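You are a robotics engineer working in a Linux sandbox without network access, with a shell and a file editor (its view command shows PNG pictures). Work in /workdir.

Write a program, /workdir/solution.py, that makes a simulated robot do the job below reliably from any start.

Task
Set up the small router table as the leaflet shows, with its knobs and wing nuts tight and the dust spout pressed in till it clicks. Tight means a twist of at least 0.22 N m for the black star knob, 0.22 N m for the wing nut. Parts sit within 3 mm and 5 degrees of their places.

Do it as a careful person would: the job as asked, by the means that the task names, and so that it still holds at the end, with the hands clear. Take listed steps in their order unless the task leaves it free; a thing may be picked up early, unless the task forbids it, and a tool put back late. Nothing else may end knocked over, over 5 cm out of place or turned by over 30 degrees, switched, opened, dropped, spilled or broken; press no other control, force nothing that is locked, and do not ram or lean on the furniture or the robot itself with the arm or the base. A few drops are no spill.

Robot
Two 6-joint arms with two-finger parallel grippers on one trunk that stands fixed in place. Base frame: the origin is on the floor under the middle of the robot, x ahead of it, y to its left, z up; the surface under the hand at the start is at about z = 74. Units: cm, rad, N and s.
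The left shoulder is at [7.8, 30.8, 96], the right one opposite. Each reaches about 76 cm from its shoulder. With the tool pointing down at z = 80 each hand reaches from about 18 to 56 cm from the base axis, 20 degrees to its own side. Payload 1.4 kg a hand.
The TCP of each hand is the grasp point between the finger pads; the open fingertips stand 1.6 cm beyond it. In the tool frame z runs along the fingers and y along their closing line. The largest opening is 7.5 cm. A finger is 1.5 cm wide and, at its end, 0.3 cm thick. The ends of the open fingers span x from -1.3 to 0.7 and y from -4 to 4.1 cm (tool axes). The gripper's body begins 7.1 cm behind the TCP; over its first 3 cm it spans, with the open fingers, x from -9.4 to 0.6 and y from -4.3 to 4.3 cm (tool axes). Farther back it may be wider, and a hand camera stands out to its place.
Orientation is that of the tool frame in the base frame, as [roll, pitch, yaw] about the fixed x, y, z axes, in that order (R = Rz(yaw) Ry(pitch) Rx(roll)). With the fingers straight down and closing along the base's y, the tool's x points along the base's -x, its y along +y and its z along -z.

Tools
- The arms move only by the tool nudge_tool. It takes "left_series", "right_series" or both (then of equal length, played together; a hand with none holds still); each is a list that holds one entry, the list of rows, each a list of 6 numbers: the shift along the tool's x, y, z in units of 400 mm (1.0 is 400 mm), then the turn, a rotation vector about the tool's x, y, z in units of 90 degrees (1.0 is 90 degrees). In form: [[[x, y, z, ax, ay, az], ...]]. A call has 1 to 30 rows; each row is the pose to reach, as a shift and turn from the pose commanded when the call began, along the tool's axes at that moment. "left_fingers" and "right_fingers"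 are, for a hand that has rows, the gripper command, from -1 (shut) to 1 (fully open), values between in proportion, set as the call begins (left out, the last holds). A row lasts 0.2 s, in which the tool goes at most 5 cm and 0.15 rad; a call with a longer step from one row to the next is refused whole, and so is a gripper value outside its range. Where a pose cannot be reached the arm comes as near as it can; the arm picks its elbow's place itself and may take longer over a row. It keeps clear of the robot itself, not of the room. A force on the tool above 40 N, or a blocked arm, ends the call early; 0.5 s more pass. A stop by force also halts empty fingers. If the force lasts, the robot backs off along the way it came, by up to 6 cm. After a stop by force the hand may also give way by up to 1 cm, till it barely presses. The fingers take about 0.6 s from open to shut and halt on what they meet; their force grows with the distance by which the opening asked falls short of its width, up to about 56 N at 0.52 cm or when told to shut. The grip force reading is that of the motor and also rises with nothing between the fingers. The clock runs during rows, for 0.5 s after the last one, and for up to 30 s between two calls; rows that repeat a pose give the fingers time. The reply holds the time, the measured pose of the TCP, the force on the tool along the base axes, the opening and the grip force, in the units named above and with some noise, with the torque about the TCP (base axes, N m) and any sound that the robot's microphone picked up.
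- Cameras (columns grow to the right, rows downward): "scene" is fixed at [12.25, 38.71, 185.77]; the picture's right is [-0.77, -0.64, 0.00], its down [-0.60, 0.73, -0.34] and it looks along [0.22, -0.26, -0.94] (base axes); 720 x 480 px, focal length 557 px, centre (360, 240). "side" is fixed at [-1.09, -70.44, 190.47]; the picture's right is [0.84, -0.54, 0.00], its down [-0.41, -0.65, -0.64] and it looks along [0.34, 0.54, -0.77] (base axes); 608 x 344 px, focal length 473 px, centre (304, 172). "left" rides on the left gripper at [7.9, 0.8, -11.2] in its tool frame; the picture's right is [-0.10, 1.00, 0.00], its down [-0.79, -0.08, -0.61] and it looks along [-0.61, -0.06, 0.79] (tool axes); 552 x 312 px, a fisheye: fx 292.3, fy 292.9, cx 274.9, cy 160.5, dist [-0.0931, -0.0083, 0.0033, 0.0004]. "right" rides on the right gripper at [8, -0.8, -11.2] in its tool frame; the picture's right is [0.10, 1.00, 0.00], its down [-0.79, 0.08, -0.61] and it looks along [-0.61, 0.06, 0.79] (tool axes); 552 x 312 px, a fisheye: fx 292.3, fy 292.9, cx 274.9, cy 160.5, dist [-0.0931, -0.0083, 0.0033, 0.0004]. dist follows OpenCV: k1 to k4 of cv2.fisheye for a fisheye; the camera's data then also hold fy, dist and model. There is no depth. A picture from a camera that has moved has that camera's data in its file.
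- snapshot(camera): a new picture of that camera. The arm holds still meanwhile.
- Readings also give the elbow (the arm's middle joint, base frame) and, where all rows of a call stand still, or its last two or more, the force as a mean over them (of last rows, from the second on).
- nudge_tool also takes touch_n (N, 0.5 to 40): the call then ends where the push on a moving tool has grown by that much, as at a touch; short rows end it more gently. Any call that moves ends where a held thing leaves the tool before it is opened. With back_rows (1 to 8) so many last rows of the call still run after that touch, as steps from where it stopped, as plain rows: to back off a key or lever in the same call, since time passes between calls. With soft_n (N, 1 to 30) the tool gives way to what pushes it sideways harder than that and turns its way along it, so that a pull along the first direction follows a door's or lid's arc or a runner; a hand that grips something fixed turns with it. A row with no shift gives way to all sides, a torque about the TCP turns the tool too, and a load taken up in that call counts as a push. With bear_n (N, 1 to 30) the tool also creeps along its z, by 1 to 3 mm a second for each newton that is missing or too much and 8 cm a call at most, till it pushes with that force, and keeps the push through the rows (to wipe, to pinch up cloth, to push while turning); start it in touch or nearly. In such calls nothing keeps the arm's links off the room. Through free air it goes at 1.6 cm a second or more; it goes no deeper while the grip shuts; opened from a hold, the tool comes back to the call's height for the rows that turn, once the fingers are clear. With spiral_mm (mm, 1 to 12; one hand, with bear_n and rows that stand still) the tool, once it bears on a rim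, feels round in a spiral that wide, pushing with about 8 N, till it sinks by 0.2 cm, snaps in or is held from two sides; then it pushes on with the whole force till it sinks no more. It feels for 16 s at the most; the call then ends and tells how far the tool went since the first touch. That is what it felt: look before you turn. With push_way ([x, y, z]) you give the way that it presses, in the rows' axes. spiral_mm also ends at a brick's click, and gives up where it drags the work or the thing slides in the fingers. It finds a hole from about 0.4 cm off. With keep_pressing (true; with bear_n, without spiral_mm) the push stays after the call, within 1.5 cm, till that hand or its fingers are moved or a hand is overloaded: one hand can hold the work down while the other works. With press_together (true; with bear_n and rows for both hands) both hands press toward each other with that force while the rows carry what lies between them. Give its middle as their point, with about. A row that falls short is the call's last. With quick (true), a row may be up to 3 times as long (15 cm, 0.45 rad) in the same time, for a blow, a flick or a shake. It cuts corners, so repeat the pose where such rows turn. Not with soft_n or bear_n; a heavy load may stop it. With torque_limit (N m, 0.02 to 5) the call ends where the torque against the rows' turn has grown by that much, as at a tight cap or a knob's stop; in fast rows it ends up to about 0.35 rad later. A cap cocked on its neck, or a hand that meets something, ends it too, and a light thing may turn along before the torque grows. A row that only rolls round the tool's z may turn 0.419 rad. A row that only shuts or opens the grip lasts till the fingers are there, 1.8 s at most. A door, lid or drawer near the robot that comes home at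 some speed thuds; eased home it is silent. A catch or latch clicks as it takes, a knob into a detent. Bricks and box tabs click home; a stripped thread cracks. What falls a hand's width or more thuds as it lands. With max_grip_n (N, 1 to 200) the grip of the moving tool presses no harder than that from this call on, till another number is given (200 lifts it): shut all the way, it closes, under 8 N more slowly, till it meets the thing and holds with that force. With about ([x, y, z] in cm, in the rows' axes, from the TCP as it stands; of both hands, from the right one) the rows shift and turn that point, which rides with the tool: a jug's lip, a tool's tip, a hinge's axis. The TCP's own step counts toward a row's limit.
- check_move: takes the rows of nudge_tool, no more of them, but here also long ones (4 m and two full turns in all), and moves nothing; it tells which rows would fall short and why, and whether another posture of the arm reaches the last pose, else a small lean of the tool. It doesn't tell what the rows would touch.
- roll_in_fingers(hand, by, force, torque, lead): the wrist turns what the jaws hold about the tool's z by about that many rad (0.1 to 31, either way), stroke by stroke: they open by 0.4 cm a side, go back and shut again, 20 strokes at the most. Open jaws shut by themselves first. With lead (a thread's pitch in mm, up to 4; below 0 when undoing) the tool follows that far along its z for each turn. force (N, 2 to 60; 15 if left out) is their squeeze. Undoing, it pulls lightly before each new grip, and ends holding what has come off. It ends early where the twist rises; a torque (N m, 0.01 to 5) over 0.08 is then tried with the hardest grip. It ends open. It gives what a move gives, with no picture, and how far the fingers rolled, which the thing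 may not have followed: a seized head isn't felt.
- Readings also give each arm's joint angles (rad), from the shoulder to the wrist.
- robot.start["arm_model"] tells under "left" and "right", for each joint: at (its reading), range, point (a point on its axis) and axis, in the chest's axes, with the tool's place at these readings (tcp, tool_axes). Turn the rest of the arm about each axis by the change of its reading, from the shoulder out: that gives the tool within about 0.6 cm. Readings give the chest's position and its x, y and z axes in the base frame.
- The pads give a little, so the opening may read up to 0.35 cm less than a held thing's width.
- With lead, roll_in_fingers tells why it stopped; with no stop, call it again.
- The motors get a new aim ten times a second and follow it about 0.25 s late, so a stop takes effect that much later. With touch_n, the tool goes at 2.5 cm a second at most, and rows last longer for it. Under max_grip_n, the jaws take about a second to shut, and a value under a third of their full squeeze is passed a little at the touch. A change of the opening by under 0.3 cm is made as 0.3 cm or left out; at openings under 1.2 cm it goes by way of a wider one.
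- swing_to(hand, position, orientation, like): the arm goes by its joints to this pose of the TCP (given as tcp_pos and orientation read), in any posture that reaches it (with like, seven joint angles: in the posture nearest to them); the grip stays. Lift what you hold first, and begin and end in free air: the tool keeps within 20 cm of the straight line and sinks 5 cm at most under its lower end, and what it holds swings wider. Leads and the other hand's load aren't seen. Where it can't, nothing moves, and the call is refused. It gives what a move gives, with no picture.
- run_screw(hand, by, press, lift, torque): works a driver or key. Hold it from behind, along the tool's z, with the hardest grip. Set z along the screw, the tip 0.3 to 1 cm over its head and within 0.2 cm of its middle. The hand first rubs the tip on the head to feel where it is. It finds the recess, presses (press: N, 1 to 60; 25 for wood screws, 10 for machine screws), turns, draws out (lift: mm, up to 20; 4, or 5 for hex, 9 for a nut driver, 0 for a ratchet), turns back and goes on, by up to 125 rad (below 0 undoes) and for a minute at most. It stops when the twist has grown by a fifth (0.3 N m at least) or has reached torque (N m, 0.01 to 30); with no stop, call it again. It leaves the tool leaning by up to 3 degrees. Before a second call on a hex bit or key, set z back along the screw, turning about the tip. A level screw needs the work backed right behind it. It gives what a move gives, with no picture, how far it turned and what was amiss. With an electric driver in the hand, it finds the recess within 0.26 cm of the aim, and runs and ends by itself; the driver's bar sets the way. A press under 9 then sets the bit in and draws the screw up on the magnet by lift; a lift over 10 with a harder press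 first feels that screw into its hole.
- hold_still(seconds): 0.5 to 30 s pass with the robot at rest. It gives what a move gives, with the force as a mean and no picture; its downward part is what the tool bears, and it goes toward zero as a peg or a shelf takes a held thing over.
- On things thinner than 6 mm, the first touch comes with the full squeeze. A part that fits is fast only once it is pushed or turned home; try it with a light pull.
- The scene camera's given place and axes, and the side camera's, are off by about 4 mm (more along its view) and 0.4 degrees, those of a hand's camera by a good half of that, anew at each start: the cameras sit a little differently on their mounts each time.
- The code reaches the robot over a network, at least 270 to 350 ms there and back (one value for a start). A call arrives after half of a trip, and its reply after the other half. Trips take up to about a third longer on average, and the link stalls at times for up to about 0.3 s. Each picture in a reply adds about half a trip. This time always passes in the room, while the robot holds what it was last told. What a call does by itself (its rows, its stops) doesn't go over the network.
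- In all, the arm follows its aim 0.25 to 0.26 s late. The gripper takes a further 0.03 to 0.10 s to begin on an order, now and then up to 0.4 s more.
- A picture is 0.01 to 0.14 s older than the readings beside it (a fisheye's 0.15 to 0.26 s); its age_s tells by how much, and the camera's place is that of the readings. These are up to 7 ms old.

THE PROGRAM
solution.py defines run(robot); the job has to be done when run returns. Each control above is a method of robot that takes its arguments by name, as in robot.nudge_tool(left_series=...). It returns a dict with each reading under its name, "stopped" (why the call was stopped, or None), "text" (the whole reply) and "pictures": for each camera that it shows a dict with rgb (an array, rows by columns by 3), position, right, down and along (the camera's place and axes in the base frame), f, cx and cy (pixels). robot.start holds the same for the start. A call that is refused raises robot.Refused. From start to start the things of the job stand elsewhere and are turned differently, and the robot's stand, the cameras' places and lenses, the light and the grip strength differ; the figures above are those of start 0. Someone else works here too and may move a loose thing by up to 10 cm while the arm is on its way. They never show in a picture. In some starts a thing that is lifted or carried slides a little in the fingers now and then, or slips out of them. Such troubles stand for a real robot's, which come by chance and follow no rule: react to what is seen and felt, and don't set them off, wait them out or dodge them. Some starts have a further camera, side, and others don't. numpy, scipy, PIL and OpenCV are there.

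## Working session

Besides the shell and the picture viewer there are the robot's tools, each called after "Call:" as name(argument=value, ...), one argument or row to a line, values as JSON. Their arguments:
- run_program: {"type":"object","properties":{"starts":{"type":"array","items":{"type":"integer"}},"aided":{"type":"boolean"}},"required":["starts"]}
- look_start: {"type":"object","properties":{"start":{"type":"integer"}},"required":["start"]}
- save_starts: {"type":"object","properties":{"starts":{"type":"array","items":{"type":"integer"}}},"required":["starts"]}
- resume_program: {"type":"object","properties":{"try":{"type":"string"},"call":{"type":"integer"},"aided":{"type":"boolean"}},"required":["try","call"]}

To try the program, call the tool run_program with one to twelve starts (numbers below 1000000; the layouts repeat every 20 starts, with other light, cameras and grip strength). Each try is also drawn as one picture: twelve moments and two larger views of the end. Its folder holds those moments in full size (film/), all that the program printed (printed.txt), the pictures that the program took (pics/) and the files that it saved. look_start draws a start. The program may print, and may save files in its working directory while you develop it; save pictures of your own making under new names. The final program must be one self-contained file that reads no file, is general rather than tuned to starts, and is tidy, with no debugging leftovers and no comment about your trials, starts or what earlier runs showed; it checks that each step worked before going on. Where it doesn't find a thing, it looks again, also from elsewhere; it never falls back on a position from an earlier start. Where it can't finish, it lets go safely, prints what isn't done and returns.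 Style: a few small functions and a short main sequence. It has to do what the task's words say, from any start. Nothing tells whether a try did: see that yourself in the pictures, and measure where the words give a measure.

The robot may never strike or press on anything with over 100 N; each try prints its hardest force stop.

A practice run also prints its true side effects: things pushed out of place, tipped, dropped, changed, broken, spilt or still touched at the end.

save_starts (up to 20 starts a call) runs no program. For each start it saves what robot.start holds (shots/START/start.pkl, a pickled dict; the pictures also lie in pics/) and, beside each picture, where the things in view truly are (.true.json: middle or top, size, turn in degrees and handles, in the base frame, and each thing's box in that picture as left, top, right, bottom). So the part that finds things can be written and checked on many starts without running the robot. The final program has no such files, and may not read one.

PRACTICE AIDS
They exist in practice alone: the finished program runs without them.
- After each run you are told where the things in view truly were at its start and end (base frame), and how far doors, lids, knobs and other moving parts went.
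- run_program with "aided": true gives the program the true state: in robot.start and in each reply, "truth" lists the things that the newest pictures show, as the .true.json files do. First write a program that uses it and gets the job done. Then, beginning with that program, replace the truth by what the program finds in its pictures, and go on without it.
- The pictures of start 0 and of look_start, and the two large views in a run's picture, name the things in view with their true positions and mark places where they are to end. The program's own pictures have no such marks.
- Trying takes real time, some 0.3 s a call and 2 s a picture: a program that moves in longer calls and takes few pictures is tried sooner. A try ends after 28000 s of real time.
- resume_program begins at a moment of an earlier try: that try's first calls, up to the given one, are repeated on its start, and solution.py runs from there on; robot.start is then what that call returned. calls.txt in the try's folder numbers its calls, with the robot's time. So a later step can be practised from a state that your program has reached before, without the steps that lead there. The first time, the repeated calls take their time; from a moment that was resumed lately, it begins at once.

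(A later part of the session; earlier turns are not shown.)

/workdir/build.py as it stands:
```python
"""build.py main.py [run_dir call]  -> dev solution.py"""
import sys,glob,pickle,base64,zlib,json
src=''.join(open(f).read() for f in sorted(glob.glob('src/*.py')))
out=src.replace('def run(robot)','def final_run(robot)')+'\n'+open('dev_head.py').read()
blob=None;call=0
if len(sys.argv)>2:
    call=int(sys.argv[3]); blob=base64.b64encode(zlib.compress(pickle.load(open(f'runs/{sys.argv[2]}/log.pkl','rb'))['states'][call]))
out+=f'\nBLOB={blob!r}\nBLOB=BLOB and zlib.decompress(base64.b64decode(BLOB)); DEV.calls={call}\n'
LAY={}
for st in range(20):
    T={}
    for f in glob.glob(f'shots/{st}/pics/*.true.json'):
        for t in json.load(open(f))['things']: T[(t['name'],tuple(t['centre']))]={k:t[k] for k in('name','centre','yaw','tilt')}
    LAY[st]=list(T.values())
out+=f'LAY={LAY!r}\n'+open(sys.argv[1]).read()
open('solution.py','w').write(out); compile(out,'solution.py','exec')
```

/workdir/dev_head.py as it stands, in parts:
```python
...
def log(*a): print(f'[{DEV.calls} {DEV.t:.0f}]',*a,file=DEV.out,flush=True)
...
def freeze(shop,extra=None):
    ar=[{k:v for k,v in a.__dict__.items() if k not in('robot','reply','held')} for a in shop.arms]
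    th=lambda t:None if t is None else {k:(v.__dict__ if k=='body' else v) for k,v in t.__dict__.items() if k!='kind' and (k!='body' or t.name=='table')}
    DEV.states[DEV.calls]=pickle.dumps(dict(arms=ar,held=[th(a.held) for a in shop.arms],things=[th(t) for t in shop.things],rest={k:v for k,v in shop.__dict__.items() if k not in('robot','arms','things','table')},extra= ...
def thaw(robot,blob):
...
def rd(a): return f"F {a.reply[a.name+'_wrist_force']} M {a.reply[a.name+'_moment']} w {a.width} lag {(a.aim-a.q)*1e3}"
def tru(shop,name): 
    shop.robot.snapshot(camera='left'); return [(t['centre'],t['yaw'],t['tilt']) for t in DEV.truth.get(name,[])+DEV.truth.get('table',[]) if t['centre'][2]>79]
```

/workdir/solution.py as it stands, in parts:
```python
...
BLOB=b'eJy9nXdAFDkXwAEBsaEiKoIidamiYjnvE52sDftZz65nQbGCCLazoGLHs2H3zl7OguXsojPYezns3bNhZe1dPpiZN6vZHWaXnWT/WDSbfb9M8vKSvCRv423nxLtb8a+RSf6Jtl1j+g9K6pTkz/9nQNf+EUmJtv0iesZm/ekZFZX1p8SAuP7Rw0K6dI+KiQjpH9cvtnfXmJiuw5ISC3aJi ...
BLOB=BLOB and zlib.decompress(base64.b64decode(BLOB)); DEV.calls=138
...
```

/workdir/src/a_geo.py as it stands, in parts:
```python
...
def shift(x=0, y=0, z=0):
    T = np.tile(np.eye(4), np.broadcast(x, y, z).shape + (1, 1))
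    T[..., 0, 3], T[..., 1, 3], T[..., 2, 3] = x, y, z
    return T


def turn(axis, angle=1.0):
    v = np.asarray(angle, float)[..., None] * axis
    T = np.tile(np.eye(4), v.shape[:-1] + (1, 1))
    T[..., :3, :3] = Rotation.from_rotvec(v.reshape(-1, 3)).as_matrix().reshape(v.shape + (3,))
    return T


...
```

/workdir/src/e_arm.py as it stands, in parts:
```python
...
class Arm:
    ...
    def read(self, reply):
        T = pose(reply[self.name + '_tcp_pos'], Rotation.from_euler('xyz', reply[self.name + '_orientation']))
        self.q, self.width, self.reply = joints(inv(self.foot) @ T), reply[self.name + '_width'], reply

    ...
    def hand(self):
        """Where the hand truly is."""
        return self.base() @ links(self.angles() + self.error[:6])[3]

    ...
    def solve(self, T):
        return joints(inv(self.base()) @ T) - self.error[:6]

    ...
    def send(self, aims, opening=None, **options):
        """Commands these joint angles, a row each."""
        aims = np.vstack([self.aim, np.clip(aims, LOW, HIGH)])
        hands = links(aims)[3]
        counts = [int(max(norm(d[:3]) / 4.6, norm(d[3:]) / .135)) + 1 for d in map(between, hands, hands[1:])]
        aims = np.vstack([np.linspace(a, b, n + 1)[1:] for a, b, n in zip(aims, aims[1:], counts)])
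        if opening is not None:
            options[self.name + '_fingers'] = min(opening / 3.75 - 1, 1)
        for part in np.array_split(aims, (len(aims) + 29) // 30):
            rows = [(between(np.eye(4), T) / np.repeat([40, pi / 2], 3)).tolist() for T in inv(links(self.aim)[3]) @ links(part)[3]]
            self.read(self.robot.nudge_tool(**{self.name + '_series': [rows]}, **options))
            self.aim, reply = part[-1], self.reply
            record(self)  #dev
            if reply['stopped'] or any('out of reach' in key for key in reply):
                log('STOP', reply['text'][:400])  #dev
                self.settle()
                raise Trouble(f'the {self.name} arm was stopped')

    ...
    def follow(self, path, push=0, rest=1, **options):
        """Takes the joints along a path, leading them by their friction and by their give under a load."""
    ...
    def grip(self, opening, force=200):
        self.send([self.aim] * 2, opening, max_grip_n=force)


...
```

```bash
cd /workdir && grep -v "follow\|learn\|travel\|STATE" runs/014_start1/log.txt | sed 's/array//g; s/np.float64//g' | cut -c1-1860
```

```text
[138 0] [-0.48  0.81  1.11  1.24 -0.01  1.5 ] [1.17 0.09 5.19] a 0.006
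[140 275] turn 0.15 [0.92 0.   5.48] a 0.139 F [3.6, -2.5, 0.4] M [-0.05, -0.01, 0.05] w 3.51 lag [  7.84 -41.92  21.49 -25.6    0.    28.5 ] [([48.4, 12.6, 86.2], -92.0, 0), ([40.2, 22.8, 79.6], -84.0, 0)]
[142 277] turn 0.3 [ 0.72 -0.1   5.42] a 0.294 F [3.7, -2.9, 0.8] M [-0.13, -0.11, 0.06] w 3.51 lag [  7.67 -42.86  23.68 -29.15   0.01  23.35] [([48.4, 12.6, 86.2], -101.0, 0), ([40.2, 22.8, 79.6], -84.0, 0)]
[144 279] turn 0.45 [ 0.44 -0.42  5.41] a 0.450 F [7.4, -2.8, 0.9] M [0.32, 0.7, 0.05] w 3.51 lag [  7.69 -36.79  13.76 -22.71   0.43  17.38] [([48.4, 12.6, 86.1], -110.0, 0), ([40.2, 22.8, 79.6], -84.0, 0)]
[146 282] turn 0.3 [ 2.1  -1.61  5.2 ] a 0.318 F [-4.9, 2.2, -1.4] M [0.17, -0.03, -0.02] w 3.51 lag [ -2.2   29.34 -22.84  21.97  13.93 -29.02] [([48.4, 12.6, 86.2], -102.0, 0), ([40.2, 22.8, 79.6], -84.0, 0)]
[148 284] turn 0.15 [ 2.33 -1.42  5.32] a 0.166 F [-3.9, 2.4, 0.0] M [0.08, 0.08, -0.11] w 3.51 lag [ -0.98  29.61 -22.87  23.27 -15.23 -25.62] [([48.4, 12.6, 86.2], -94.0, 0), ([40.2, 22.8, 79.6], -84.0, 0)]
[150 286] turn 0 [ 0.77 -0.47  5.1 ] a 0.012 F [-3.9, 1.9, -0.4] M [0.21, 0.18, -0.06] w 3.51 lag [  8.    30.95 -25.56  26.13  -0.09 -25.73] [([48.4, 12.6, 86.2], -85.0, 0), ([40.2, 22.8, 79.6], -84.0, 0)]
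[152 288] turn -0.15 [ 1.08 -0.61  5.14] a -0.145 F [-6.6, 2.6, -0.7] M [-0.03, -0.06, -0.03] w 3.51 lag [  8.39  24.1  -12.72  16.5   -0.6  -18.33] [([48.4, 12.6, 86.2], -76.0, 0), ([40.2, 22.8, 79.6], -84.0, 0)]
[154 290] turn -0.3 [ 1.19 -0.42  5.48] a -0.295 F [-6.5, 2.4, -1.0] M [-0.04, 0.03, -0.04] w 3.51 lag [  9.72  29.1  -20.14  23.33 -13.63 -17.  ] [([48.4, 12.6, 86.2], -67.0, 0), ([40.2, 22.8, 79.6], -84.0, 0)]
[156 292] turn -0.45 [ 1.09 -0.33  5.23] a -0.445 F [-4.9, 1.4, -0.1] M [0.07, 0.0, -0.03] w 3.51 lag [  7.73  27.94 -18.03  21.82  14.02 -19.1 ] [([48.4, 12.6, 86.2], -59.0, 0), ([40.2, 22.8, 79.6], -84.0, 0)]
[158 294] turn -0.6 [1.04 0.02 5.47] a -0.598 F [-6.2, 2.4, -0.8] M [-0.04, -0.01, -0.06] w 3.51 lag [  7.12  20.17  -2.88  11.21 -18.12 -16.67] [([48.4, 12.6, 86.2], -50.0, 0), ([40.2, 22.8, 79.6], -84.0, 0)]
[160 296] turn -0.8 [1.14 0.16 5.25] a -0.794 F [-6.4, 2.7, -1.0] M [-0.06, -0.01, 0.01] w 3.51 lag [  9.38  32.49 -25.5   29.26 -13.03 -18.55] [([48.4, 12.6, 86.2], -39.0, 0), ([40.2, 22.8, 79.6], -84.0, 0)]
[162 298] turn -1 [0.85 0.7  5.34] a -0.994 F [-6.0, 3.6, -1.9] M [-0.07, -0.03, -0.04] w 3.51 lag [  7.61  29.35 -18.66  25.3  -15.03 -20.36] [([48.4, 12.6, 86.2], -27.0, 0), ([40.2, 22.8, 79.6], -84.0, 0)]
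[164 300] turn -1.2 [0.94 0.7  5.59] a -1.197 F [-5.2, 1.3, -1.6] M [-0.05, 0.01, -0.03] w 3.51 lag [  7.33  34.91 -27.36  31.61 -15.73 -17.66] [([48.4, 12.6, 86.2], -16.0, 0), ([40.2, 22.8, 79.6], -84.0, 0)]
[165 300] [{'name': 'small router table', 'centre': [40.2, 22.8, 79.6], 'size': [32.0, 22.0, 11.2], 'yaw': -84.0, 'tilt': 0, 'foot_top_z': [74.0, 85.2]}, {'name': 'router fence', 'centre': [45.5, 23.4, 84.6], 'size': [30.0, 9.4, 4.8], 'yaw': -84.0, 'tilt': 0, 'foot_top_z': [82.2, 87.0]}, {'name': 'orange bit guard', 'centre': [37.5, -5.2, 75.3], 'size': [7.0, 4.0, 3.6], 'yaw': 0.0, 'tilt': 21, 'foot_top_z': [72.9, 77.7]}, {'name': 'red stop block', 'centre': [36.1, -15.1, 75.8], 'size': [2.8, 4.8, 3.6], 'yaw': 18.0, 'tilt': 0, 'foot_top_z': [74.0, 77.6]}, {'name': 'wooden riser', 'centre': [34.2, 70.8, 74.6], 'size': [11.0, 3.6, 1.2], 'yaw': 80.0, 'tilt': 0, 'foot_top_z': [74.0, 75.2]}, {'name': 'yellow featherboard', 'centre': [44.9, 60.7, 74.6], 'size': [11.0, 5.6, 1.2], 'yaw': 8.0, 'tilt': 0, 'foot_top_z': [74.0, 75.2]}, {'name': 'thick white washer', 'centre': [46.3, 34.4, 83.8], 'size': [2.4, 2.3, 0.8], 'yaw': -98.0, 'tilt': 0, 'foot_top_z': [83.4, 84.2]}, {'name': 'thick white washer', 'centre': [48.5, 12.6, 83.8], 'size': [2.4, 2.3, 0.8], 'yaw': -56.0, 'tilt': 0, 'foot_top_z': [83.4, 84.2]}, {'name': 'black dust spout', 'centre': [58.4, 73.0, 75.9], 'size': [4.0, 4.0, 5.2], 'yaw': -10.0, 'tilt': 94, 'foot_top_z': [73.7, 78.1]}, {'name': 'black star knob', 'centre': [42.7, -19.2, 75.3], 'size': [3.6, 4.2, 2.6], 'yaw': -57.0, 'tilt': 0, 'foot_top_z': [74.0, 76.6]}, {'name': 'wing nut', 'centre': [44.9, -5.2, 74.7], 'size': [3.6, 1.4, 2.2], 'yaw': 139.0, 'tilt': 90, 'foot_top_z': [74.0, 75.4]}, {'name': 'black star knob', 'centre': [48.4, 12.6, 86.2], 'size': [3.6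, 4.2, 2.6], 'yaw': -16.0, 'tilt': 0, 'foot_top_z': [84.8, 87.5]}, {'name': 'wing nut', 'centre': [64.8, -8.5, 74.7], 'size': [3.6, 1.4, 2.2], 'yaw': 108.0, 'tilt': 90, 'foot_top_z': [74.0, 75.4]}, {'name': 'router table leaflet', 'centre': [69.2, 21.2, 96.3], 'size
[165 300] END real 71 cpu 1
```

View /workdir/runs/013_start1/film.png

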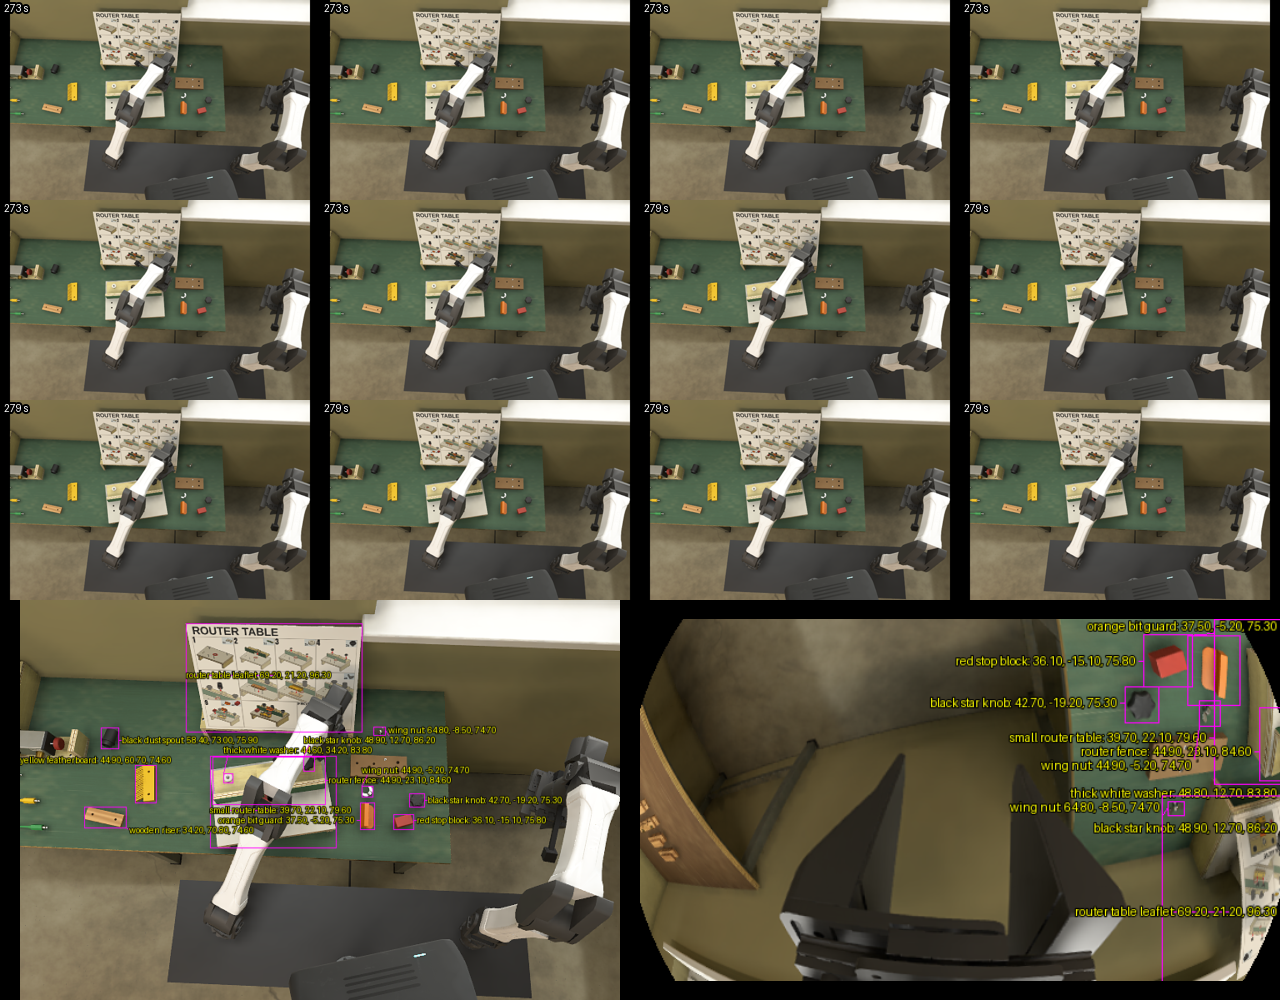

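```bash
cd /workdir && tail -n 4 runs/013_start1/calls.txt; cat runs/013_start1/printed.txt; diff runs/013_start1/solution.py runs/014_start1/solution.py | cut -c1-200
```

```text
137 273.2 s nudge_tool
138 273.5 s snapshot
139 277.7 s nudge_tool
140 278.7 s swing_to
850,851c850,851
<     H=lambda z,a:P@shift(z=z)@turn(Z,pi-a)@G
<     now=lambda:(lambda e:(e[:3,3]*10,round(-np.arctan2(e[1,0],e[0,0]),3)))(inv(P)@L.hand()@part.T)
---
>     H=lambda z,a:P@shift(z=z)@turn(Z,-a)@G
>     now=lambda:(lambda e:f"{e[:3,3]*10} a {-np.arctan2(e[1,0],e[0,0]):.3f}")(inv(P)@L.hand()@part.T)
854,862c854,858
<     z=now()[0][2]/10; a=0; log(L.q,now())
<     sweep(z+.1,z+.1,pi,0); log('back',now())
<     for n in range(12):
<         sweep(z,z-.05,0,pi,3); log('turn',n,now(),rd(L),tru(shop,name))
<         if abs(L.reply['left_moment'][2])>.3: break
<         z=now()[0][2]/10
<         sweep(z,z,pi,pi,0,opening=None); L.grip(4.9); log('open',now(),tru(shop,name))
<         sweep(z,z,pi,0); log('back',now()); L.grip(0,30); log('shut',now(),L.width); z=now()[0][2]/10
<         freeze(shop,('stroke',k,place,home))
---
>     z=.5; a=0; log(L.q,now())
>     for b in (.15,.3,.45,.3,.15,0,-.15,-.3,-.45,-.6,-.8,-1,-1.2):
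>         sweep(z,z,a,b,0); a=b; log('turn',b,now(),rd(L),tru(shop,name))
>         if abs(L.reply['left_moment'][2])>.5: break
>     log(shop.robot.snapshot(camera='left')['truth'])
```

```bash
cd /workdir && sed -i "s/log('STOP', reply\['text'\]\[:400\])/log('STOP', {k: v for k, v in reply.items() if k != 'text' and isinstance(v, str)}, rd(self))/" src/e_arm.py && cat > e2.py <<'E'
def work(robot):
    shop,(_,k,place,home)=thaw(robot,BLOB); L,R=shop.arms; part=L.held; name=part.name
    P=home@part.T; G=inv(part.T)
    H=lambda z,a:P@shift(z=z)@turn(Z,-a)@G
    now=lambda:(lambda e:f"{e[:3,3]*10} a {-np.arctan2(e[1,0],e[0,0]):.3f}")(inv(P)@L.hand()@part.T)
    def sweep(z0,z1,a0,a1,push=0,rate=.13,**o):
        t=np.linspace(0,1,int(abs(a1-a0)/rate)+2)[1:]; L.follow(L.solve(H(z0+(z1-z0)*t,a0+(a1-a0)*t)),push=np.r_[0,0,-push,0,0,0],**o)
    z=.5; a=0; log(L.q,now())
    for b,rate in ((-1,.05),(-2,.05),(-3,.05),(-2,.08),(-1,.08),(0,.08),(-1,.12),(-2,.12),(-3,.12),(0,.08),(-3,.08),(0,.12),(-3,.12)):
        sweep(z,z,a,b,0,rate); a=b; log('turn',b,now(),L.q,rd(L),tru(shop,name))
        if abs(L.reply['left_moment'][2])>.5: break
E
python3 build.py e2.py 011_start1 138
```

```text
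(no output)
```

Call:
resume_program(
  try="011_start1",
  call=138,
  aided=true,
)

```text
start 1: the program ran to its end; ended at 281 s after 4 calls; force stops 0; side effects: rt knob1 is still touched; picture: runs/015_start1/film.png
truly, at the start (base frame, cm): small router table middle [40.1, 22.8, 79.6], turned -84.0 degrees; router fence middle [48.1, 49.9, 76.4], turned -4.0 degrees; orange bit guard middle [37.5, -5.2, 75.3], turned 0.0 degrees; red stop block middle [36.1, -15.1, 75.8], turned 18.0 degrees; wooden riser middle [34.2, 70.8, 74.6], turned 80.0 degrees; yellow featherboard middle [44.9, 60.7, 74.6], turned 8.0 degrees; thick white washer middle [56.2, 4.7, 74.4], turned -142.0 degrees; thick white washer middle [27.7, -11.3, 74.4], turned -96.0 degrees; black dust spout middle [58.4, 73.0, 75.9], turned -10.0 degrees; black star knob middle [42.7, -19.2, 75.3], turned -57.0 degrees; wing nut middle [44.9, -5.2, 74.7], turned 139.0 degrees; black star knob middle [30.8, -23.3, 75.3], turned -96.0 degrees; wing nut middle [64.8, -8.5, 74.7], turned 108.0 degrees; router table leaflet middle [69.3, 22.0, 96.3], turned -90.0 degrees
truly, at the end (base frame, cm): small router table middle [39.0, 21.7, 79.6], turned -74.0 degrees; router fence middle [44.1, 23.2, 84.6], turned -74.0 degrees; orange bit guard middle [37.5, -5.2, 75.3], turned 0.0 degrees; red stop block middle [36.1, -15.1, 75.8], turned 18.0 degrees; wooden riser middle [34.2, 70.8, 74.6], turned 80.0 degrees; yellow featherboard middle [44.9, 60.7, 74.6], turned 8.0 degrees; thick white washer middle [42.9, 34.2, 83.8], turned -89.0 degrees; thick white washer middle [49.0, 13.1, 83.8], turned -46.0 degrees; black dust spout middle [58.4, 73.0, 75.9], turned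 -10.0 degrees; black star knob middle [42.7, -19.2, 75.3], turned -57.0 degrees; wing nut middle [44.9, -5.2, 74.7], turned 139.0 degrees; black star knob middle [49.0, 13.1, 86.2], turned -90.0 degrees; wing nut middle [64.8, -8.5, 74.7], turned 108.0 degrees; router table leaflet middle [69.2, 21.2, 96.3], turned -89.0 degrees
```

```bash
cd /workdir && grep -v "follow\|learn\|travel\|STATE" runs/015_start1/log.txt | sed 's/array//g; s/np.float64//g' | cut -c1-400
```

```text
[138 0] [-0.48  0.81  1.11  1.24 -0.01  1.5 ] [1.17 0.09 5.19] a 0.006
[140 279] turn -1 [20.39 18.77  6.17] a -0.941 [-0.45  1.    0.74  1.32  0.01  0.58] F [-0.1, 0.4, -0.9] M [0.12, 0.4, -0.02] w 1.39 lag [ 17.05  27.31  -3.17 101.56 -37.75 -62.16] [([49.0, 13.1, 86.2], -88.0, 0), ([39.0, 21.7, 79.6], -74.0, 0)]
[141 280] STOP {'stopped': 'stopped in row 1 (left hand): the held thing left the tool; the commanded pose is now the measured one', 'stopped in row 1 (left hand)': 'the held thing left the tool; the commanded pose is now the measured one'} F [-2.1, -0.4, -0.5] M [-0.06, 0.05, -0.04] w 0.0 lag [  91.41  -19.45  -16.1    86.43  -52.35 -944.16]
[142 281] Traceback (most recent call last):
  File "solution.py", line 822, in run
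    try: work(Proxy(robot))
         ~~~~^^^^^^^^^^^^^^
  File "solution.py", line 856, in work
    sweep(z,z,a,b,0,rate); a=b; log('turn',b,now(),L.q,rd(L),tru(shop,name))
    ~~~~~^^^^^^^^^^^^^^^^
  File "solution.py", line 853, in sweep
                                                   ~~~~~~~~^^^^^^^^^^^^^^^^^^^^^^^^^^^^^^^^^^^^^^^^^^^^^^^^^^^^^^^^^^^^^^^^^^^^^^^
    self.send(aims + aims[-1:] * rest, **options)
    ~~~~~~~~~^^^^^^^^^^^^^^^^^^^^^^^^^^^^^^^^^^^^
  File "solution.py", line 417, in send
    raise Trouble(f'the {self.name} arm was stopped')
<run_path>.Trouble: the left arm was stopped

[142 281] END real 18 cpu 0
```

```bash
cd /workdir; cat > e2.py <<'E'
def work(robot):
    shop,(_,k,place,home)=thaw(robot,BLOB); L,R=shop.arms; part=L.held; name=part.name
    P=home@part.T; G=inv(part.T)
    H=lambda z,a:P@shift(z=z)@turn(Z,-a)@G
    E=lambda:inv(P)@L.hand()@part.T
    now=lambda:(lambda e:f"{e[:3,3]*10} a {-np.arctan2(e[1,0],e[0,0]):.3f}")(E())
    def sweep(z0,z1,a0,a1,push=0,rate=.12,**o):
        t=np.linspace(0,1,int(abs(a1-a0)/rate)+2)[1:]; L.follow(L.solve(H(z0+(z1-z0)*t,a0+(a1-a0)*t)),push=np.r_[0,0,-push,0,0,0],**o)
    z=.5; a=0; log(L.q,now())
    sweep(z,z,0,.45); log('turn',now(),rd(L),tru(shop,name))
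    sweep(z,z+.8,.45,.45); log('pull',now(),rd(L),tru(shop,name)); sweep(z,z,.45,.45); log('back',now(),rd(L))
    a=.45; b=a-pi
    for n in range(14):
        L.grip(5.1); sweep(z,z,a,b); log('  back',now()); L.grip(0,30); log('  shut',now(),L.width)
        freeze(shop,('stroke',k,place,home,z,a,b))
        try: sweep(z,z-.06,b,a,torque_limit=.3)
        except Trouble: log('tight',now(),rd(L),tru(shop,name)); break
        log('turn',n,now(),rd(L),tru(shop,name)); z=E()[2,3]
E
python3 build.py e2.py 011_start1 138
```

```text
(no output)
```

Call:
resume_program(
  try="011_start1",
  call=138,
  aided=true,
)

```text
start 1: the program ran to its end; ended at 395 s after 37 calls; force stops 0; side effects: none; picture: runs/016_start1/film.png
truly, at the start (base frame, cm): small router table middle [40.1, 22.8, 79.6], turned -84.0 degrees; router fence middle [48.1, 49.9, 76.4], turned -4.0 degrees; orange bit guard middle [37.5, -5.2, 75.3], turned 0.0 degrees; red stop block middle [36.1, -15.1, 75.8], turned 18.0 degrees; wooden riser middle [34.2, 70.8, 74.6], turned 80.0 degrees; yellow featherboard middle [44.9, 60.7, 74.6], turned 8.0 degrees; thick white washer middle [56.2, 4.7, 74.4], turned -142.0 degrees; thick white washer middle [27.7, -11.3, 74.4], turned -96.0 degrees; black dust spout middle [58.4, 73.0, 75.9], turned -10.0 degrees; black star knob middle [42.7, -19.2, 75.3], turned -57.0 degrees; wing nut middle [44.9, -5.2, 74.7], turned 139.0 degrees; black star knob middle [30.8, -23.3, 75.3], turned -96.0 degrees; wing nut middle [64.8, -8.5, 74.7], turned 108.0 degrees; router table leaflet middle [69.3, 22.0, 96.3], turned -90.0 degrees
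truly, at the end (base frame, cm): small router table middle [40.2, 22.8, 79.6], turned -84.0 degrees; router fence middle [45.5, 23.4, 84.6], turned -84.0 degrees; orange bit guard middle [37.5, -5.2, 75.3], turned 0.0 degrees; red stop block middle [36.1, -15.1, 75.8], turned 18.0 degrees; wooden riser middle [34.2, 70.8, 74.6], turned 80.0 degrees; yellow featherboard middle [44.9, 60.7, 74.6], turned 8.0 degrees; thick white washer middle [46.3, 34.4, 83.8], turned -99.0 degrees; thick white washer middle [48.5, 12.6, 83.8], turned -56.0 degrees; black dust spout middle [58.4, 73.0, 75.9], turned -10.0 degrees; black star knob middle [42.7, -19.2, 75.3], turned -57.0 degrees; wing nut middle [44.9, -5.2, 74.7], turned 139.0 degrees; black star knob middle [48.4, 12.6, 85.8], turned -109.0 degrees; wing nut middle [64.8, -8.5, 74.7], turned 108.0 degrees; router table leaflet middle [69.2, 21.2, 96.3], turned -89.0 degrees
```

```bash
cd /workdir && grep -v "follow\|learn\|travel\|STATE" runs/016_start1/log.txt | sed 's/array//g; s/np.float64//g' | cut -c1-400
```

```text
[138 0] [-0.48  0.81  1.11  1.24 -0.01  1.5 ] [1.17 0.09 5.19] a 0.006
[140 276] turn [ 0.6  -0.22  5.4 ] a 0.441 F [4.1, -2.2, 0.5] M [0.0, 0.08, 0.06] w 3.51 lag [  7.96 -39.5   18.38 -24.69   0.27  26.65] [([48.4, 12.6, 86.1], -110.0, 0), ([40.2, 22.8, 79.6], -84.0, 0)]
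[142 277] pull [ 0.19 -1.08  5.46] a 0.451 F [-2.2, 1.0, -9.9] M [0.04, -0.23, 0.1] w 3.51 lag [  7.45 -45.24 -39.15  44.27  -0.6   16.1 ] [([48.4, 12.6, 86.2], -110.0, 0), ([40.2, 22.8, 79.6], -84.0, 0)]
[143 279] back [ 0.87 -0.66  5.29] a 0.451 F [5.1, -2.4, -1.0] M [0.21, 0.16, 0.0] w 3.51 lag [  7.5  -37.61  15.11 -23.99  -1.41  -0.05]
[145 287]   back [1.55 0.91 6.4 ] a -2.686
[146 289]   shut [0.95 0.67 6.31] a -2.695 3.53
[148 298] turn 0 [0.41 0.85 5.15] a 0.428 F [4.5, -3.0, -0.3] M [-0.01, -0.09, 0.09] w 3.53 lag [  3.22 -40.95  23.32 -24.94   7.4   34.76] [([48.4, 12.6, 86.1], 70.0, 0), ([40.2, 22.8, 79.6], -84.0, 0)]
[150 307]   back [ 1.04 -0.15  6.41] a -2.689
[151 309]   shut [1.1  0.37 6.43] a -2.695 3.53
[153 317] turn 1 [-0.05  1.27  5.45] a 0.437 F [5.5, -2.1, 0.7] M [0.05, 0.04, 0.07] w 3.53 lag [  3.24 -38.18  18.49 -21.45  11.25  25.83] [([48.4, 12.6, 86.0], -110.0, 0), ([40.2, 22.8, 79.6], -84.0, 0)]
[155 326]   back [ 2.7  -0.21  7.  ] a -2.687
[156 328]   shut [0.8  0.61 6.33] a -2.697 3.53
[158 336] turn 2 [0.08 1.01 5.69] a 0.434 F [5.6, -1.8, 0.3] M [0.07, 0.07, 0.07] w 3.53 lag [  1.9  -35.27  13.88 -17.48   6.04  27.45] [([48.4, 12.6, 86.0], 70.0, 0), ([40.2, 22.8, 79.6], -84.0, 0)]
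[160 345]   back [1.58 0.34 7.01] a -2.687
[161 347]   shut [0.96 0.79 6.81] a -2.693 3.53
[163 354] turn 3 [-0.3   1.14  6.08] a 0.432 F [3.5, -1.7, 1.5] M [-0.03, -0.02, 0.06] w 3.53 lag [  1.54 -37.33  18.   -21.4    6.75  29.08] [([48.4, 12.6, 85.9], -109.0, 0), ([40.2, 22.8, 79.6], -84.0, 0)]
[165 363]   back [1.9  1.47 7.49] a -2.687
[166 365]   shut [0.97 0.77 7.21] a -2.695 3.53
[168 373] turn 4 [-0.04  1.05  6.25] a 0.432 F [3.7, -1.1, 0.3] M [-0.04, -0.08, 0.06] w 3.53 lag [  2.92 -39.15  19.99 -22.7    9.33  30.48] [([48.4, 12.6, 85.8], 70.0, 0), ([40.2, 22.8, 79.6], -84.0, 0)]
[170 382]   back [1.83 0.42 7.09] a -2.688
[171 384]   shut [0.68 0.96 6.33] a -2.695 3.53
[173 392] turn 5 [0.39 0.52 5.45] a 0.430 F [2.9, -2.0, -0.1] M [0.01, -0.22, 0.08] w 3.53 lag [  3.63 -41.12  19.76 -22.15   7.79  33.16] [([48.4, 12.6, 85.8], -109.0, 0), ([40.2, 22.8, 79.6], -84.0, 0)]
[174 394] STOP {'left hand out of reach, approached as far as the arm can': "row 1 (row 1: the arm can't take that pose from this posture; short by 0.0 cm and 0.052 rad)"} F [0.2, -0.8, -1.2] M [0.02, -0.02, -0.03] w 5.12 lag [  5.61 -42.12  19.06 -23.46  11.23  26.18]
[175 395] Traceback (most recent call last):
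  File "solution.py", line 822, in run
    try: work(Proxy(robot))
         ~~~~^^^^^^^^^^^^^^
  File "solution.py", line 860, in work
    L.grip(5.1); sweep(z,z,a,b); log('  back',now()); L.grip(0,30); log('  shut',now(),L.width)
    ~~~~~~^^^^^
  File "solution.py", line 444, in grip
    self.send([self.aim] * 2, opening, max_grip_n=force)
    ~~~~~~~~~^^^^^^^^^^^^^^^^^^^^^^^^^^^^^^^^^^^^^^^^^^^
  File "solution.py", line 417, in send
    raise Trouble(f'the {self.name} arm was stopped')
<run_path>.Trouble: the left arm was stopped

[175 395] END real 192 cpu 1
```

```bash
cd /workdir; cat > e2.py <<'E'
def work(robot):
    shop,(_,k,place,home,z,a,b)=thaw(robot,BLOB); L,R=shop.arms; part=L.held; name=part.name
    P=home@part.T; G=inv(part.T)
    H=lambda z,a:P@shift(z=z)@turn(Z,-a)@G
    E=lambda:inv(P)@L.hand()@part.T
    A=lambda e:-np.arctan2(e[1,0],e[0,0])
    now=lambda:(lambda e:f"{e[:3,3]*10} a {A(e):.3f}")(E())
    def sweep(z0,z1,a0,a1,push=0,rate=.135,**o):
        t=np.linspace(0,1,int(abs(a1-a0)/rate)+2)[1:]; L.follow(L.solve(H(z0+(z1-z0)*t,a0+(a1-a0)*t)),push=np.r_[0,0,-push,0,0,0],**o)
    a=b+2*pi/3; z=.55
    for n in range(14):
        try: sweep(z,z-.04,b,a,torque_limit=.15)
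        except Trouble: log('tight',now(),rd(L),tru(shop,name)); break
        log('turn',n,now(),rd(L),tru(shop,name)); z-=.05
        L.grip(5.1); sweep(z,z,a,b); L.grip(0); log('  shut',now(),L.width)
        freeze(shop,('stroke',k,place,home,z,a,b))
    c=A(E()); z=E()[2,3]
    for n in range(16):
        sweep(z,z,c,c+.04); c+=.04; log('more',round(c,2),now(),rd(L),tru(shop,name))
E
python3 build.py e2.py 016_start1 171
```

```text
(no output)
```

Call:
resume_program(
  try="016_start1",
  call=171,
  aided=true,
)

```text
start 1: the program ran to its end; ended at 393 s after 4 calls; force stops 0; side effects: none; picture: runs/017_start1/film.png
truly, at the start (base frame, cm): small router table middle [40.1, 22.8, 79.6], turned -84.0 degrees; router fence middle [48.1, 49.9, 76.4], turned -4.0 degrees; orange bit guard middle [37.5, -5.2, 75.3], turned 0.0 degrees; red stop block middle [36.1, -15.1, 75.8], turned 18.0 degrees; wooden riser middle [34.2, 70.8, 74.6], turned 80.0 degrees; yellow featherboard middle [44.9, 60.7, 74.6], turned 8.0 degrees; thick white washer middle [56.2, 4.7, 74.4], turned -142.0 degrees; thick white washer middle [27.7, -11.3, 74.4], turned -96.0 degrees; black dust spout middle [58.4, 73.0, 75.9], turned -10.0 degrees; black star knob middle [42.7, -19.2, 75.3], turned -57.0 degrees; wing nut middle [44.9, -5.2, 74.7], turned 139.0 degrees; black star knob middle [30.8, -23.3, 75.3], turned -96.0 degrees; wing nut middle [64.8, -8.5, 74.7], turned 108.0 degrees; router table leaflet middle [69.3, 22.0, 96.3], turned -90.0 degrees
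truly, at the end (base frame, cm): small router table middle [40.2, 22.8, 79.6], turned -84.0 degrees; router fence middle [45.5, 23.4, 84.6], turned -84.0 degrees; orange bit guard middle [37.5, -5.2, 75.3], turned 0.0 degrees; red stop block middle [36.1, -15.1, 75.8], turned 18.0 degrees; wooden riser middle [34.2, 70.8, 74.6], turned 80.0 degrees; yellow featherboard middle [44.9, 60.7, 74.6], turned 8.0 degrees; thick white washer middle [46.3, 34.4, 83.8], turned -99.0 degrees; thick white washer middle [48.5, 12.6, 83.8], turned -56.0 degrees; black dust spout middle [58.4, 73.0, 75.9], turned -10.0 degrees; black star knob middle [42.7, -19.2, 75.3], turned -57.0 degrees; wing nut middle [44.9, -5.2, 74.7], turned 139.0 degrees; black star knob middle [48.4, 12.6, 85.8], turned -49.0 degrees; wing nut middle [64.8, -8.5, 74.7], turned 108.0 degrees; router table leaflet middle [69.2, 21.2, 96.3], turned -89.0 degrees
```

```bash
cd /workdir && grep -v "follow\|learn\|travel\|STATE\|shut" runs/017_start1/log.txt | sed 's/array//g; s/np.float64//g' | cut -c1-400
```

```text
[173 390] turn 0 [ 1.89 -0.14  5.95] a -0.612 F [5.2, -2.7, 1.4] M [-0.06, -0.09, 0.03] w 3.53 lag [ -5.82 -44.56  25.1  -26.75  10.2   31.45] [([48.4, 12.6, 85.8], -49.0, 0), ([40.2, 22.8, 79.6], -84.0, 0)]
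[174 392] STOP {'left hand out of reach, approached as far as the arm can': "row 1 (row 1: the arm can't take that pose from this posture; short by 0.0 cm and 0.052 rad)"} F [-1.6, 0.7, -0.2] M [-0.01, -0.01, 0.03] w 5.12 lag [ -6.35 -46.86  25.83 -29.22  12.13  28.95]
[175 393] Traceback (most recent call last):
  File "solution.py", line 822, in run
    try: work(Proxy(robot))
         ~~~~^^^^^^^^^^^^^^
  File "solution.py", line 861, in work
    ~~~~~~^^^^^
  File "solution.py", line 444, in grip
    self.send([self.aim] * 2, opening, max_grip_n=force)
    ~~~~~~~~~^^^^^^^^^^^^^^^^^^^^^^^^^^^^^^^^^^^^^^^^^^^
  File "solution.py", line 417, in send
    raise Trouble(f'the {self.name} arm was stopped')
<run_path>.Trouble: the left arm was stopped

[175 393] END real 17 cpu 0
```

```bash
cd /workdir && python3 - <<'E'
s=open('e2.py').read()
s=s.replace("        L.grip(5.1); sweep(z,z,a,b);","""        if n%2==0: L.send([L.q]); log('  relaxed',rd(L))
        try: L.grip(5.1); log('  opened',rd(L))
        except Trouble: pass
        sweep(z,z,a,b);""")
open('e2.py','w').write(s)
E
python3 build.py e2.py 016_start1 171
```

```text
(no output)
```

Call:
resume_program(
  try="016_start1",
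  call=171,
  aided=true,
)

```text
start 1: the program ran to its end; ended at 430 s after 41 calls; force stops 0; side effects: rt knob1 is still touched; picture: runs/018_start1/film.png
truly, at the start (base frame, cm): small router table middle [40.1, 22.8, 79.6], turned -84.0 degrees; router fence middle [48.1, 49.9, 76.4], turned -4.0 degrees; orange bit guard middle [37.5, -5.2, 75.3], turned 0.0 degrees; red stop block middle [36.1, -15.1, 75.8], turned 18.0 degrees; wooden riser middle [34.2, 70.8, 74.6], turned 80.0 degrees; yellow featherboard middle [44.9, 60.7, 74.6], turned 8.0 degrees; thick white washer middle [56.2, 4.7, 74.4], turned -142.0 degrees; thick white washer middle [27.7, -11.3, 74.4], turned -96.0 degrees; black dust spout middle [58.4, 73.0, 75.9], turned -10.0 degrees; black star knob middle [42.7, -19.2, 75.3], turned -57.0 degrees; wing nut middle [44.9, -5.2, 74.7], turned 139.0 degrees; black star knob middle [30.8, -23.3, 75.3], turned -96.0 degrees; wing nut middle [64.8, -8.5, 74.7], turned 108.0 degrees; router table leaflet middle [69.3, 22.0, 96.3], turned -90.0 degrees
truly, at the end (base frame, cm): small router table middle [40.2, 22.8, 79.6], turned -84.0 degrees; router fence middle [45.5, 23.4, 84.6], turned -84.0 degrees; orange bit guard middle [37.5, -5.2, 75.3], turned 0.0 degrees; red stop block middle [36.1, -15.1, 75.8], turned 18.0 degrees; wooden riser middle [34.2, 70.8, 74.6], turned 80.0 degrees; yellow featherboard middle [44.9, 60.7, 74.6], turned 8.0 degrees; thick white washer middle [46.3, 34.4, 83.8], turned -99.0 degrees; thick white washer middle [48.5, 12.6, 83.8], turned -56.0 degrees; black dust spout middle [58.4, 73.0, 75.9], turned -10.0 degrees; black star knob middle [42.7, -19.2, 75.3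], turned -57.0 degrees; wing nut middle [44.9, -5.2, 74.7], turned 139.0 degrees; black star knob middle [48.4, 12.6, 85.8], turned -106.0 degrees; wing nut middle [64.8, -8.5, 74.7], turned 108.0 degrees; router table leaflet middle [69.2, 21.2, 96.3], turned -89.0 degrees
```

```bash
cd /workdir && grep -v "follow\|learn\|travel\|STATE\|shut" runs/018_start1/log.txt | sed 's/array//g; s/np.float64//g' | cut -c1-400
```

```text
[173 391] turn 0 [ 1.79 -0.14  5.96] a -0.608 F [5.4, -2.8, 1.4] M [-0.05, -0.08, 0.03] w 3.53 lag [ -5.78 -43.4   22.97 -25.77  10.22  27.5 ] [([48.4, 12.6, 85.8], -49.0, 0), ([40.2, 22.8, 79.6], -84.0, 0)]
[174 392]   relaxed F [-1.5, 1.0, 0.1] M [-0.06, -0.11, 0.02] w 3.53 lag [-0.86 -2.8   2.04 -3.27  1.94 -1.83]
[175 394]   opened F [-2.4, 0.9, -0.3] M [0.01, 0.02, 0.0] w 5.12 lag [-0.13 -3.53  3.02 -4.76  3.51 -1.09]
[178 402] STOP {'stopped': 'stopped in row 5 (left hand): the torque grew by the amount asked; the commanded pose is now the measured one', 'stopped in row 5 (left hand)': 'the torque grew by the amount asked; the commanded pose is now the measured one'} F [2.1, 0.0, 2.2] M [-0.34, -0.44, -0.06] w 3.51 lag [-126.74 -107.68  137.18  -83.07   32.08 1636.91]
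[180 403] tight [ 1.78 -0.21  5.62] a -2.342 F [-1.0, -0.8, 0.0] M [-0.12, -0.13, 0.05] w 3.51 lag [ 0.22 -0.8   1.86 -2.47  1.46  5.25] [([48.4, 12.6, 85.8], -70.0, 0), ([40.2, 22.8, 79.6], -84.0, 0)]
[182 405] more -2.3 [1.57 0.05 5.98] a -2.316 F [8.6, -4.2, 1.6] M [0.45, 0.4, 0.08] w 3.51 lag [ -0.04 -43.75  19.01 -24.86  -3.41  30.1 ] [([48.4, 12.6, 85.8], -71.0, 0), ([40.2, 22.8, 79.6], -84.0, 0)]
[184 406] more -2.26 [ 1.66 -0.77  5.99] a -2.273 F [-5.1, 1.0, 0.9] M [0.22, 0.42, 0.06] w 3.51 lag [ -3.66  33.13 -26.    26.44 -16.62  29.05] [([48.4, 12.6, 85.8], -74.0, 0), ([40.2, 22.8, 79.6], -84.0, 0)]
[186 408] more -2.22 [0.31 0.1  5.72] a -2.235 F [-6.7, 1.3, -0.4] M [0.12, -0.04, 0.09] w 3.51 lag [ -1.77  27.14 -16.48  20.52  -3.49  26.35] [([48.4, 12.6, 85.8], -76.0, 0), ([40.2, 22.8, 79.6], -84.0, 0)]
[188 410] more -2.18 [ 1.46 -0.86  5.67] a -2.191 F [-6.3, 1.6, -0.3] M [0.13, 0.07, 0.07] w 3.51 lag [ -4.32  31.56 -24.47  25.3  -18.07  26.33] [([48.4, 12.6, 85.8], -78.0, 0), ([40.2, 22.8, 79.6], -84.0, 0)]
[190 411] more -2.14 [ 0.73 -0.26  5.81] a -2.150 F [-7.2, 1.6, 0.6] M [-0.02, -0.02, 0.07] w 3.51 lag [  0.06  27.53 -16.4   20.29 -18.24  24.18] [([48.4, 12.6, 85.8], -81.0, 0), ([40.2, 22.8, 79.6], -84.0, 0)]
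[192 413] more -2.1 [ 1.9  -0.75  5.64] a -2.102 F [-7.5, 1.5, -0.2] M [-0.07, -0.07, 0.06] w 3.51 lag [ -3.43  26.47 -14.91  20.27 -18.68  19.17] [([48.4, 12.6, 85.8], -83.0, 0), ([40.2, 22.8, 79.6], -84.0, 0)]
[194 415] more -2.06 [ 1.26 -0.03  5.62] a -2.072 F [-7.3, 1.8, -0.2] M [-0.01, 0.1, 0.09] w 3.51 lag [  0.7   26.9  -15.56  -1.36 -17.52  26.79] [([48.4, 12.6, 85.8], -85.0, 0), ([40.2, 22.8, 79.6], -84.0, 0)]
[196 416] more -2.02 [ 2.16 -0.7   5.53] a -2.027 F [-4.0, 1.4, 0.0] M [-0.04, 0.01, 0.05] w 3.51 lag [ -2.6   27.41 -16.68  21.96 -16.19  24.99] [([48.4, 12.6, 85.8], -88.0, 0), ([40.2, 22.8, 79.6], -84.0, 0)]
[198 418] more -1.98 [ 0.7  -0.36  5.69] a -2.001 F [-8.3, 1.5, 0.7] M [0.14, -0.12, 0.1] w 3.51 lag [  4.57  23.93 -10.26  15.53  -3.23  33.08] [([48.4, 12.6, 85.8], -89.0, 0), ([40.2, 22.8, 79.6], -84.0, 0)]
[200 420] more -1.94 [ 1.88 -0.43  6.01] a -1.947 F [8.7, -3.2, 1.9] M [0.08, 0.4, 0.09] w 3.51 lag [ -3.79 -36.48   5.42 -15.22 -17.94  23.54] [([48.4, 12.6, 85.8], -92.0, 0), ([40.2, 22.8, 79.6], -84.0, 0)]
[202 422] more -1.9 [ 0.98 -0.42  5.59] a -1.915 F [-7.6, 1.1, -0.4] M [-0.11, -0.09, 0.06] w 3.51 lag [  0.52  27.9  -17.48  21.33 -17.03  29.36] [([48.4, 12.6, 85.8], -94.0, 0), ([40.2, 22.8, 79.6], -84.0, 0)]
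[204 423] more -1.86 [ 2.62 -0.18  5.67] a -1.867 F [-4.8, 1.4, 0.5] M [0.03, 0.07, 0.06] w 3.51 lag [ -3.1   31.29 -22.77   3.74  -1.72  24.21] [([48.4, 12.6, 85.8], -97.0, 0), ([40.2, 22.8, 79.6], -84.0, 0)]
[206 425] more -1.82 [ 0.78 -0.43  5.79] a -1.836 F [-7.2, 1.2, 0.7] M [-0.09, 0.0, 0.06] w 3.51 lag [  0.03  30.5  -21.43  23.63 -17.57  29.83] [([48.4, 12.6, 85.8], -99.0, 0), ([40.2, 22.8, 79.6], -84.0, 0)]
[208 427] more -1.78 [ 1.49 -0.87  5.62] a -1.788 F [-6.5, 1.8, -0.9] M [-0.09, -0.06, 0.0] w 3.51 lag [ -4.66  23.85  -9.82  15.95 -19.44  23.62] [([48.4, 12.6, 85.8], -101.0, 0), ([40.2, 22.8, 79.6], -84.0, 0)]
[210 428] more -1.74 [ 1.69 -0.66  5.64] a -1.748 F [8.9, -3.8, 1.1] M [-0.02, 0.48, 0.09] w 3.51 lag [ -4.14 -32.23  -3.19  -9.22 -18.37  24.13] [([48.4, 12.6, 85.8], -104.0, 0), ([40.2, 22.8, 79.6], -84.0, 0)]
[212 430] more -1.7 [ 1.78 -0.54  5.66] a -1.713 F [-8.5, 2.3, -0.6] M [-0.11, -0.37, 0.09] w 3.51 lag [  1.25  20.73  -3.67  13.23 -18.83  28.01] [([48.4, 12.6, 85.8], -106.0, 0), ([40.2, 22.8, 79.6], -84.0, 0)]
[212 430] END real 87 cpu 1
```

```bash
cd /workdir; grep STATE runs/018_start1/log.txt; python3 - <<'E'
s=open('/workdir/e2.py').read()
s=s.replace("a=b+2*pi/3; z=.55","a=b+pi; z=.35").replace("torque_limit=.15","torque_limit=.3").replace("if n%2==0: L.send([L.q]); log('  relaxed',rd(L))","L.send([L.q])").replace("; log('  opened',rd(L))","").replace("z-=.05","z-=.0625").replace("range(16)","range(12)")
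open('/workdir/e2.py','w').write(s)
E
python3 build.py e2.py 018_start1 177
```

```text
[177 400] STATE stroke
```

Call:
resume_program(
  try="018_start1",
  call=177,
  aided=true,
)

```text
start 1: the program ran to its end; ended at 496 s after 51 calls; force stops 0; side effects: rt knob1 is still touched; picture: runs/019_start1/film.png
truly, at the start (base frame, cm): small router table middle [40.1, 22.8, 79.6], turned -84.0 degrees; router fence middle [48.1, 49.9, 76.4], turned -4.0 degrees; orange bit guard middle [37.5, -5.2, 75.3], turned 0.0 degrees; red stop block middle [36.1, -15.1, 75.8], turned 18.0 degrees; wooden riser middle [34.2, 70.8, 74.6], turned 80.0 degrees; yellow featherboard middle [44.9, 60.7, 74.6], turned 8.0 degrees; thick white washer middle [56.2, 4.7, 74.4], turned -142.0 degrees; thick white washer middle [27.7, -11.3, 74.4], turned -96.0 degrees; black dust spout middle [58.4, 73.0, 75.9], turned -10.0 degrees; black star knob middle [42.7, -19.2, 75.3], turned -57.0 degrees; wing nut middle [44.9, -5.2, 74.7], turned 139.0 degrees; black star knob middle [30.8, -23.3, 75.3], turned -96.0 degrees; wing nut middle [64.8, -8.5, 74.7], turned 108.0 degrees; router table leaflet middle [69.3, 22.0, 96.3], turned -90.0 degrees
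truly, at the end (base frame, cm): small router table middle [40.2, 22.8, 79.6], turned -84.0 degrees; router fence middle [45.5, 23.4, 84.6], turned -84.0 degrees; orange bit guard middle [37.5, -5.2, 75.3], turned 0.0 degrees; red stop block middle [36.1, -15.1, 75.8], turned 18.0 degrees; wooden riser middle [34.2, 70.8, 74.6], turned 80.0 degrees; yellow featherboard middle [44.9, 60.7, 74.6], turned 8.0 degrees; thick white washer middle [46.3, 34.4, 83.8], turned -99.0 degrees; thick white washer middle [48.5, 12.6, 83.8], turned -56.0 degrees; black dust spout middle [58.4, 73.0, 75.9], turned -10.0 degrees; black star knob middle [42.7, -19.2, 75.3], turned -57.0 degrees; wing nut middle [44.9, -5.2, 74.7], turned 139.0 degrees; black star knob middle [48.4, 12.6, 85.5], turned -88.0 degrees; wing nut middle [64.8, -8.5, 74.7], turned 108.0 degrees; router table leaflet middle [69.2, 21.2, 96.3], turned -89.0 degrees
```

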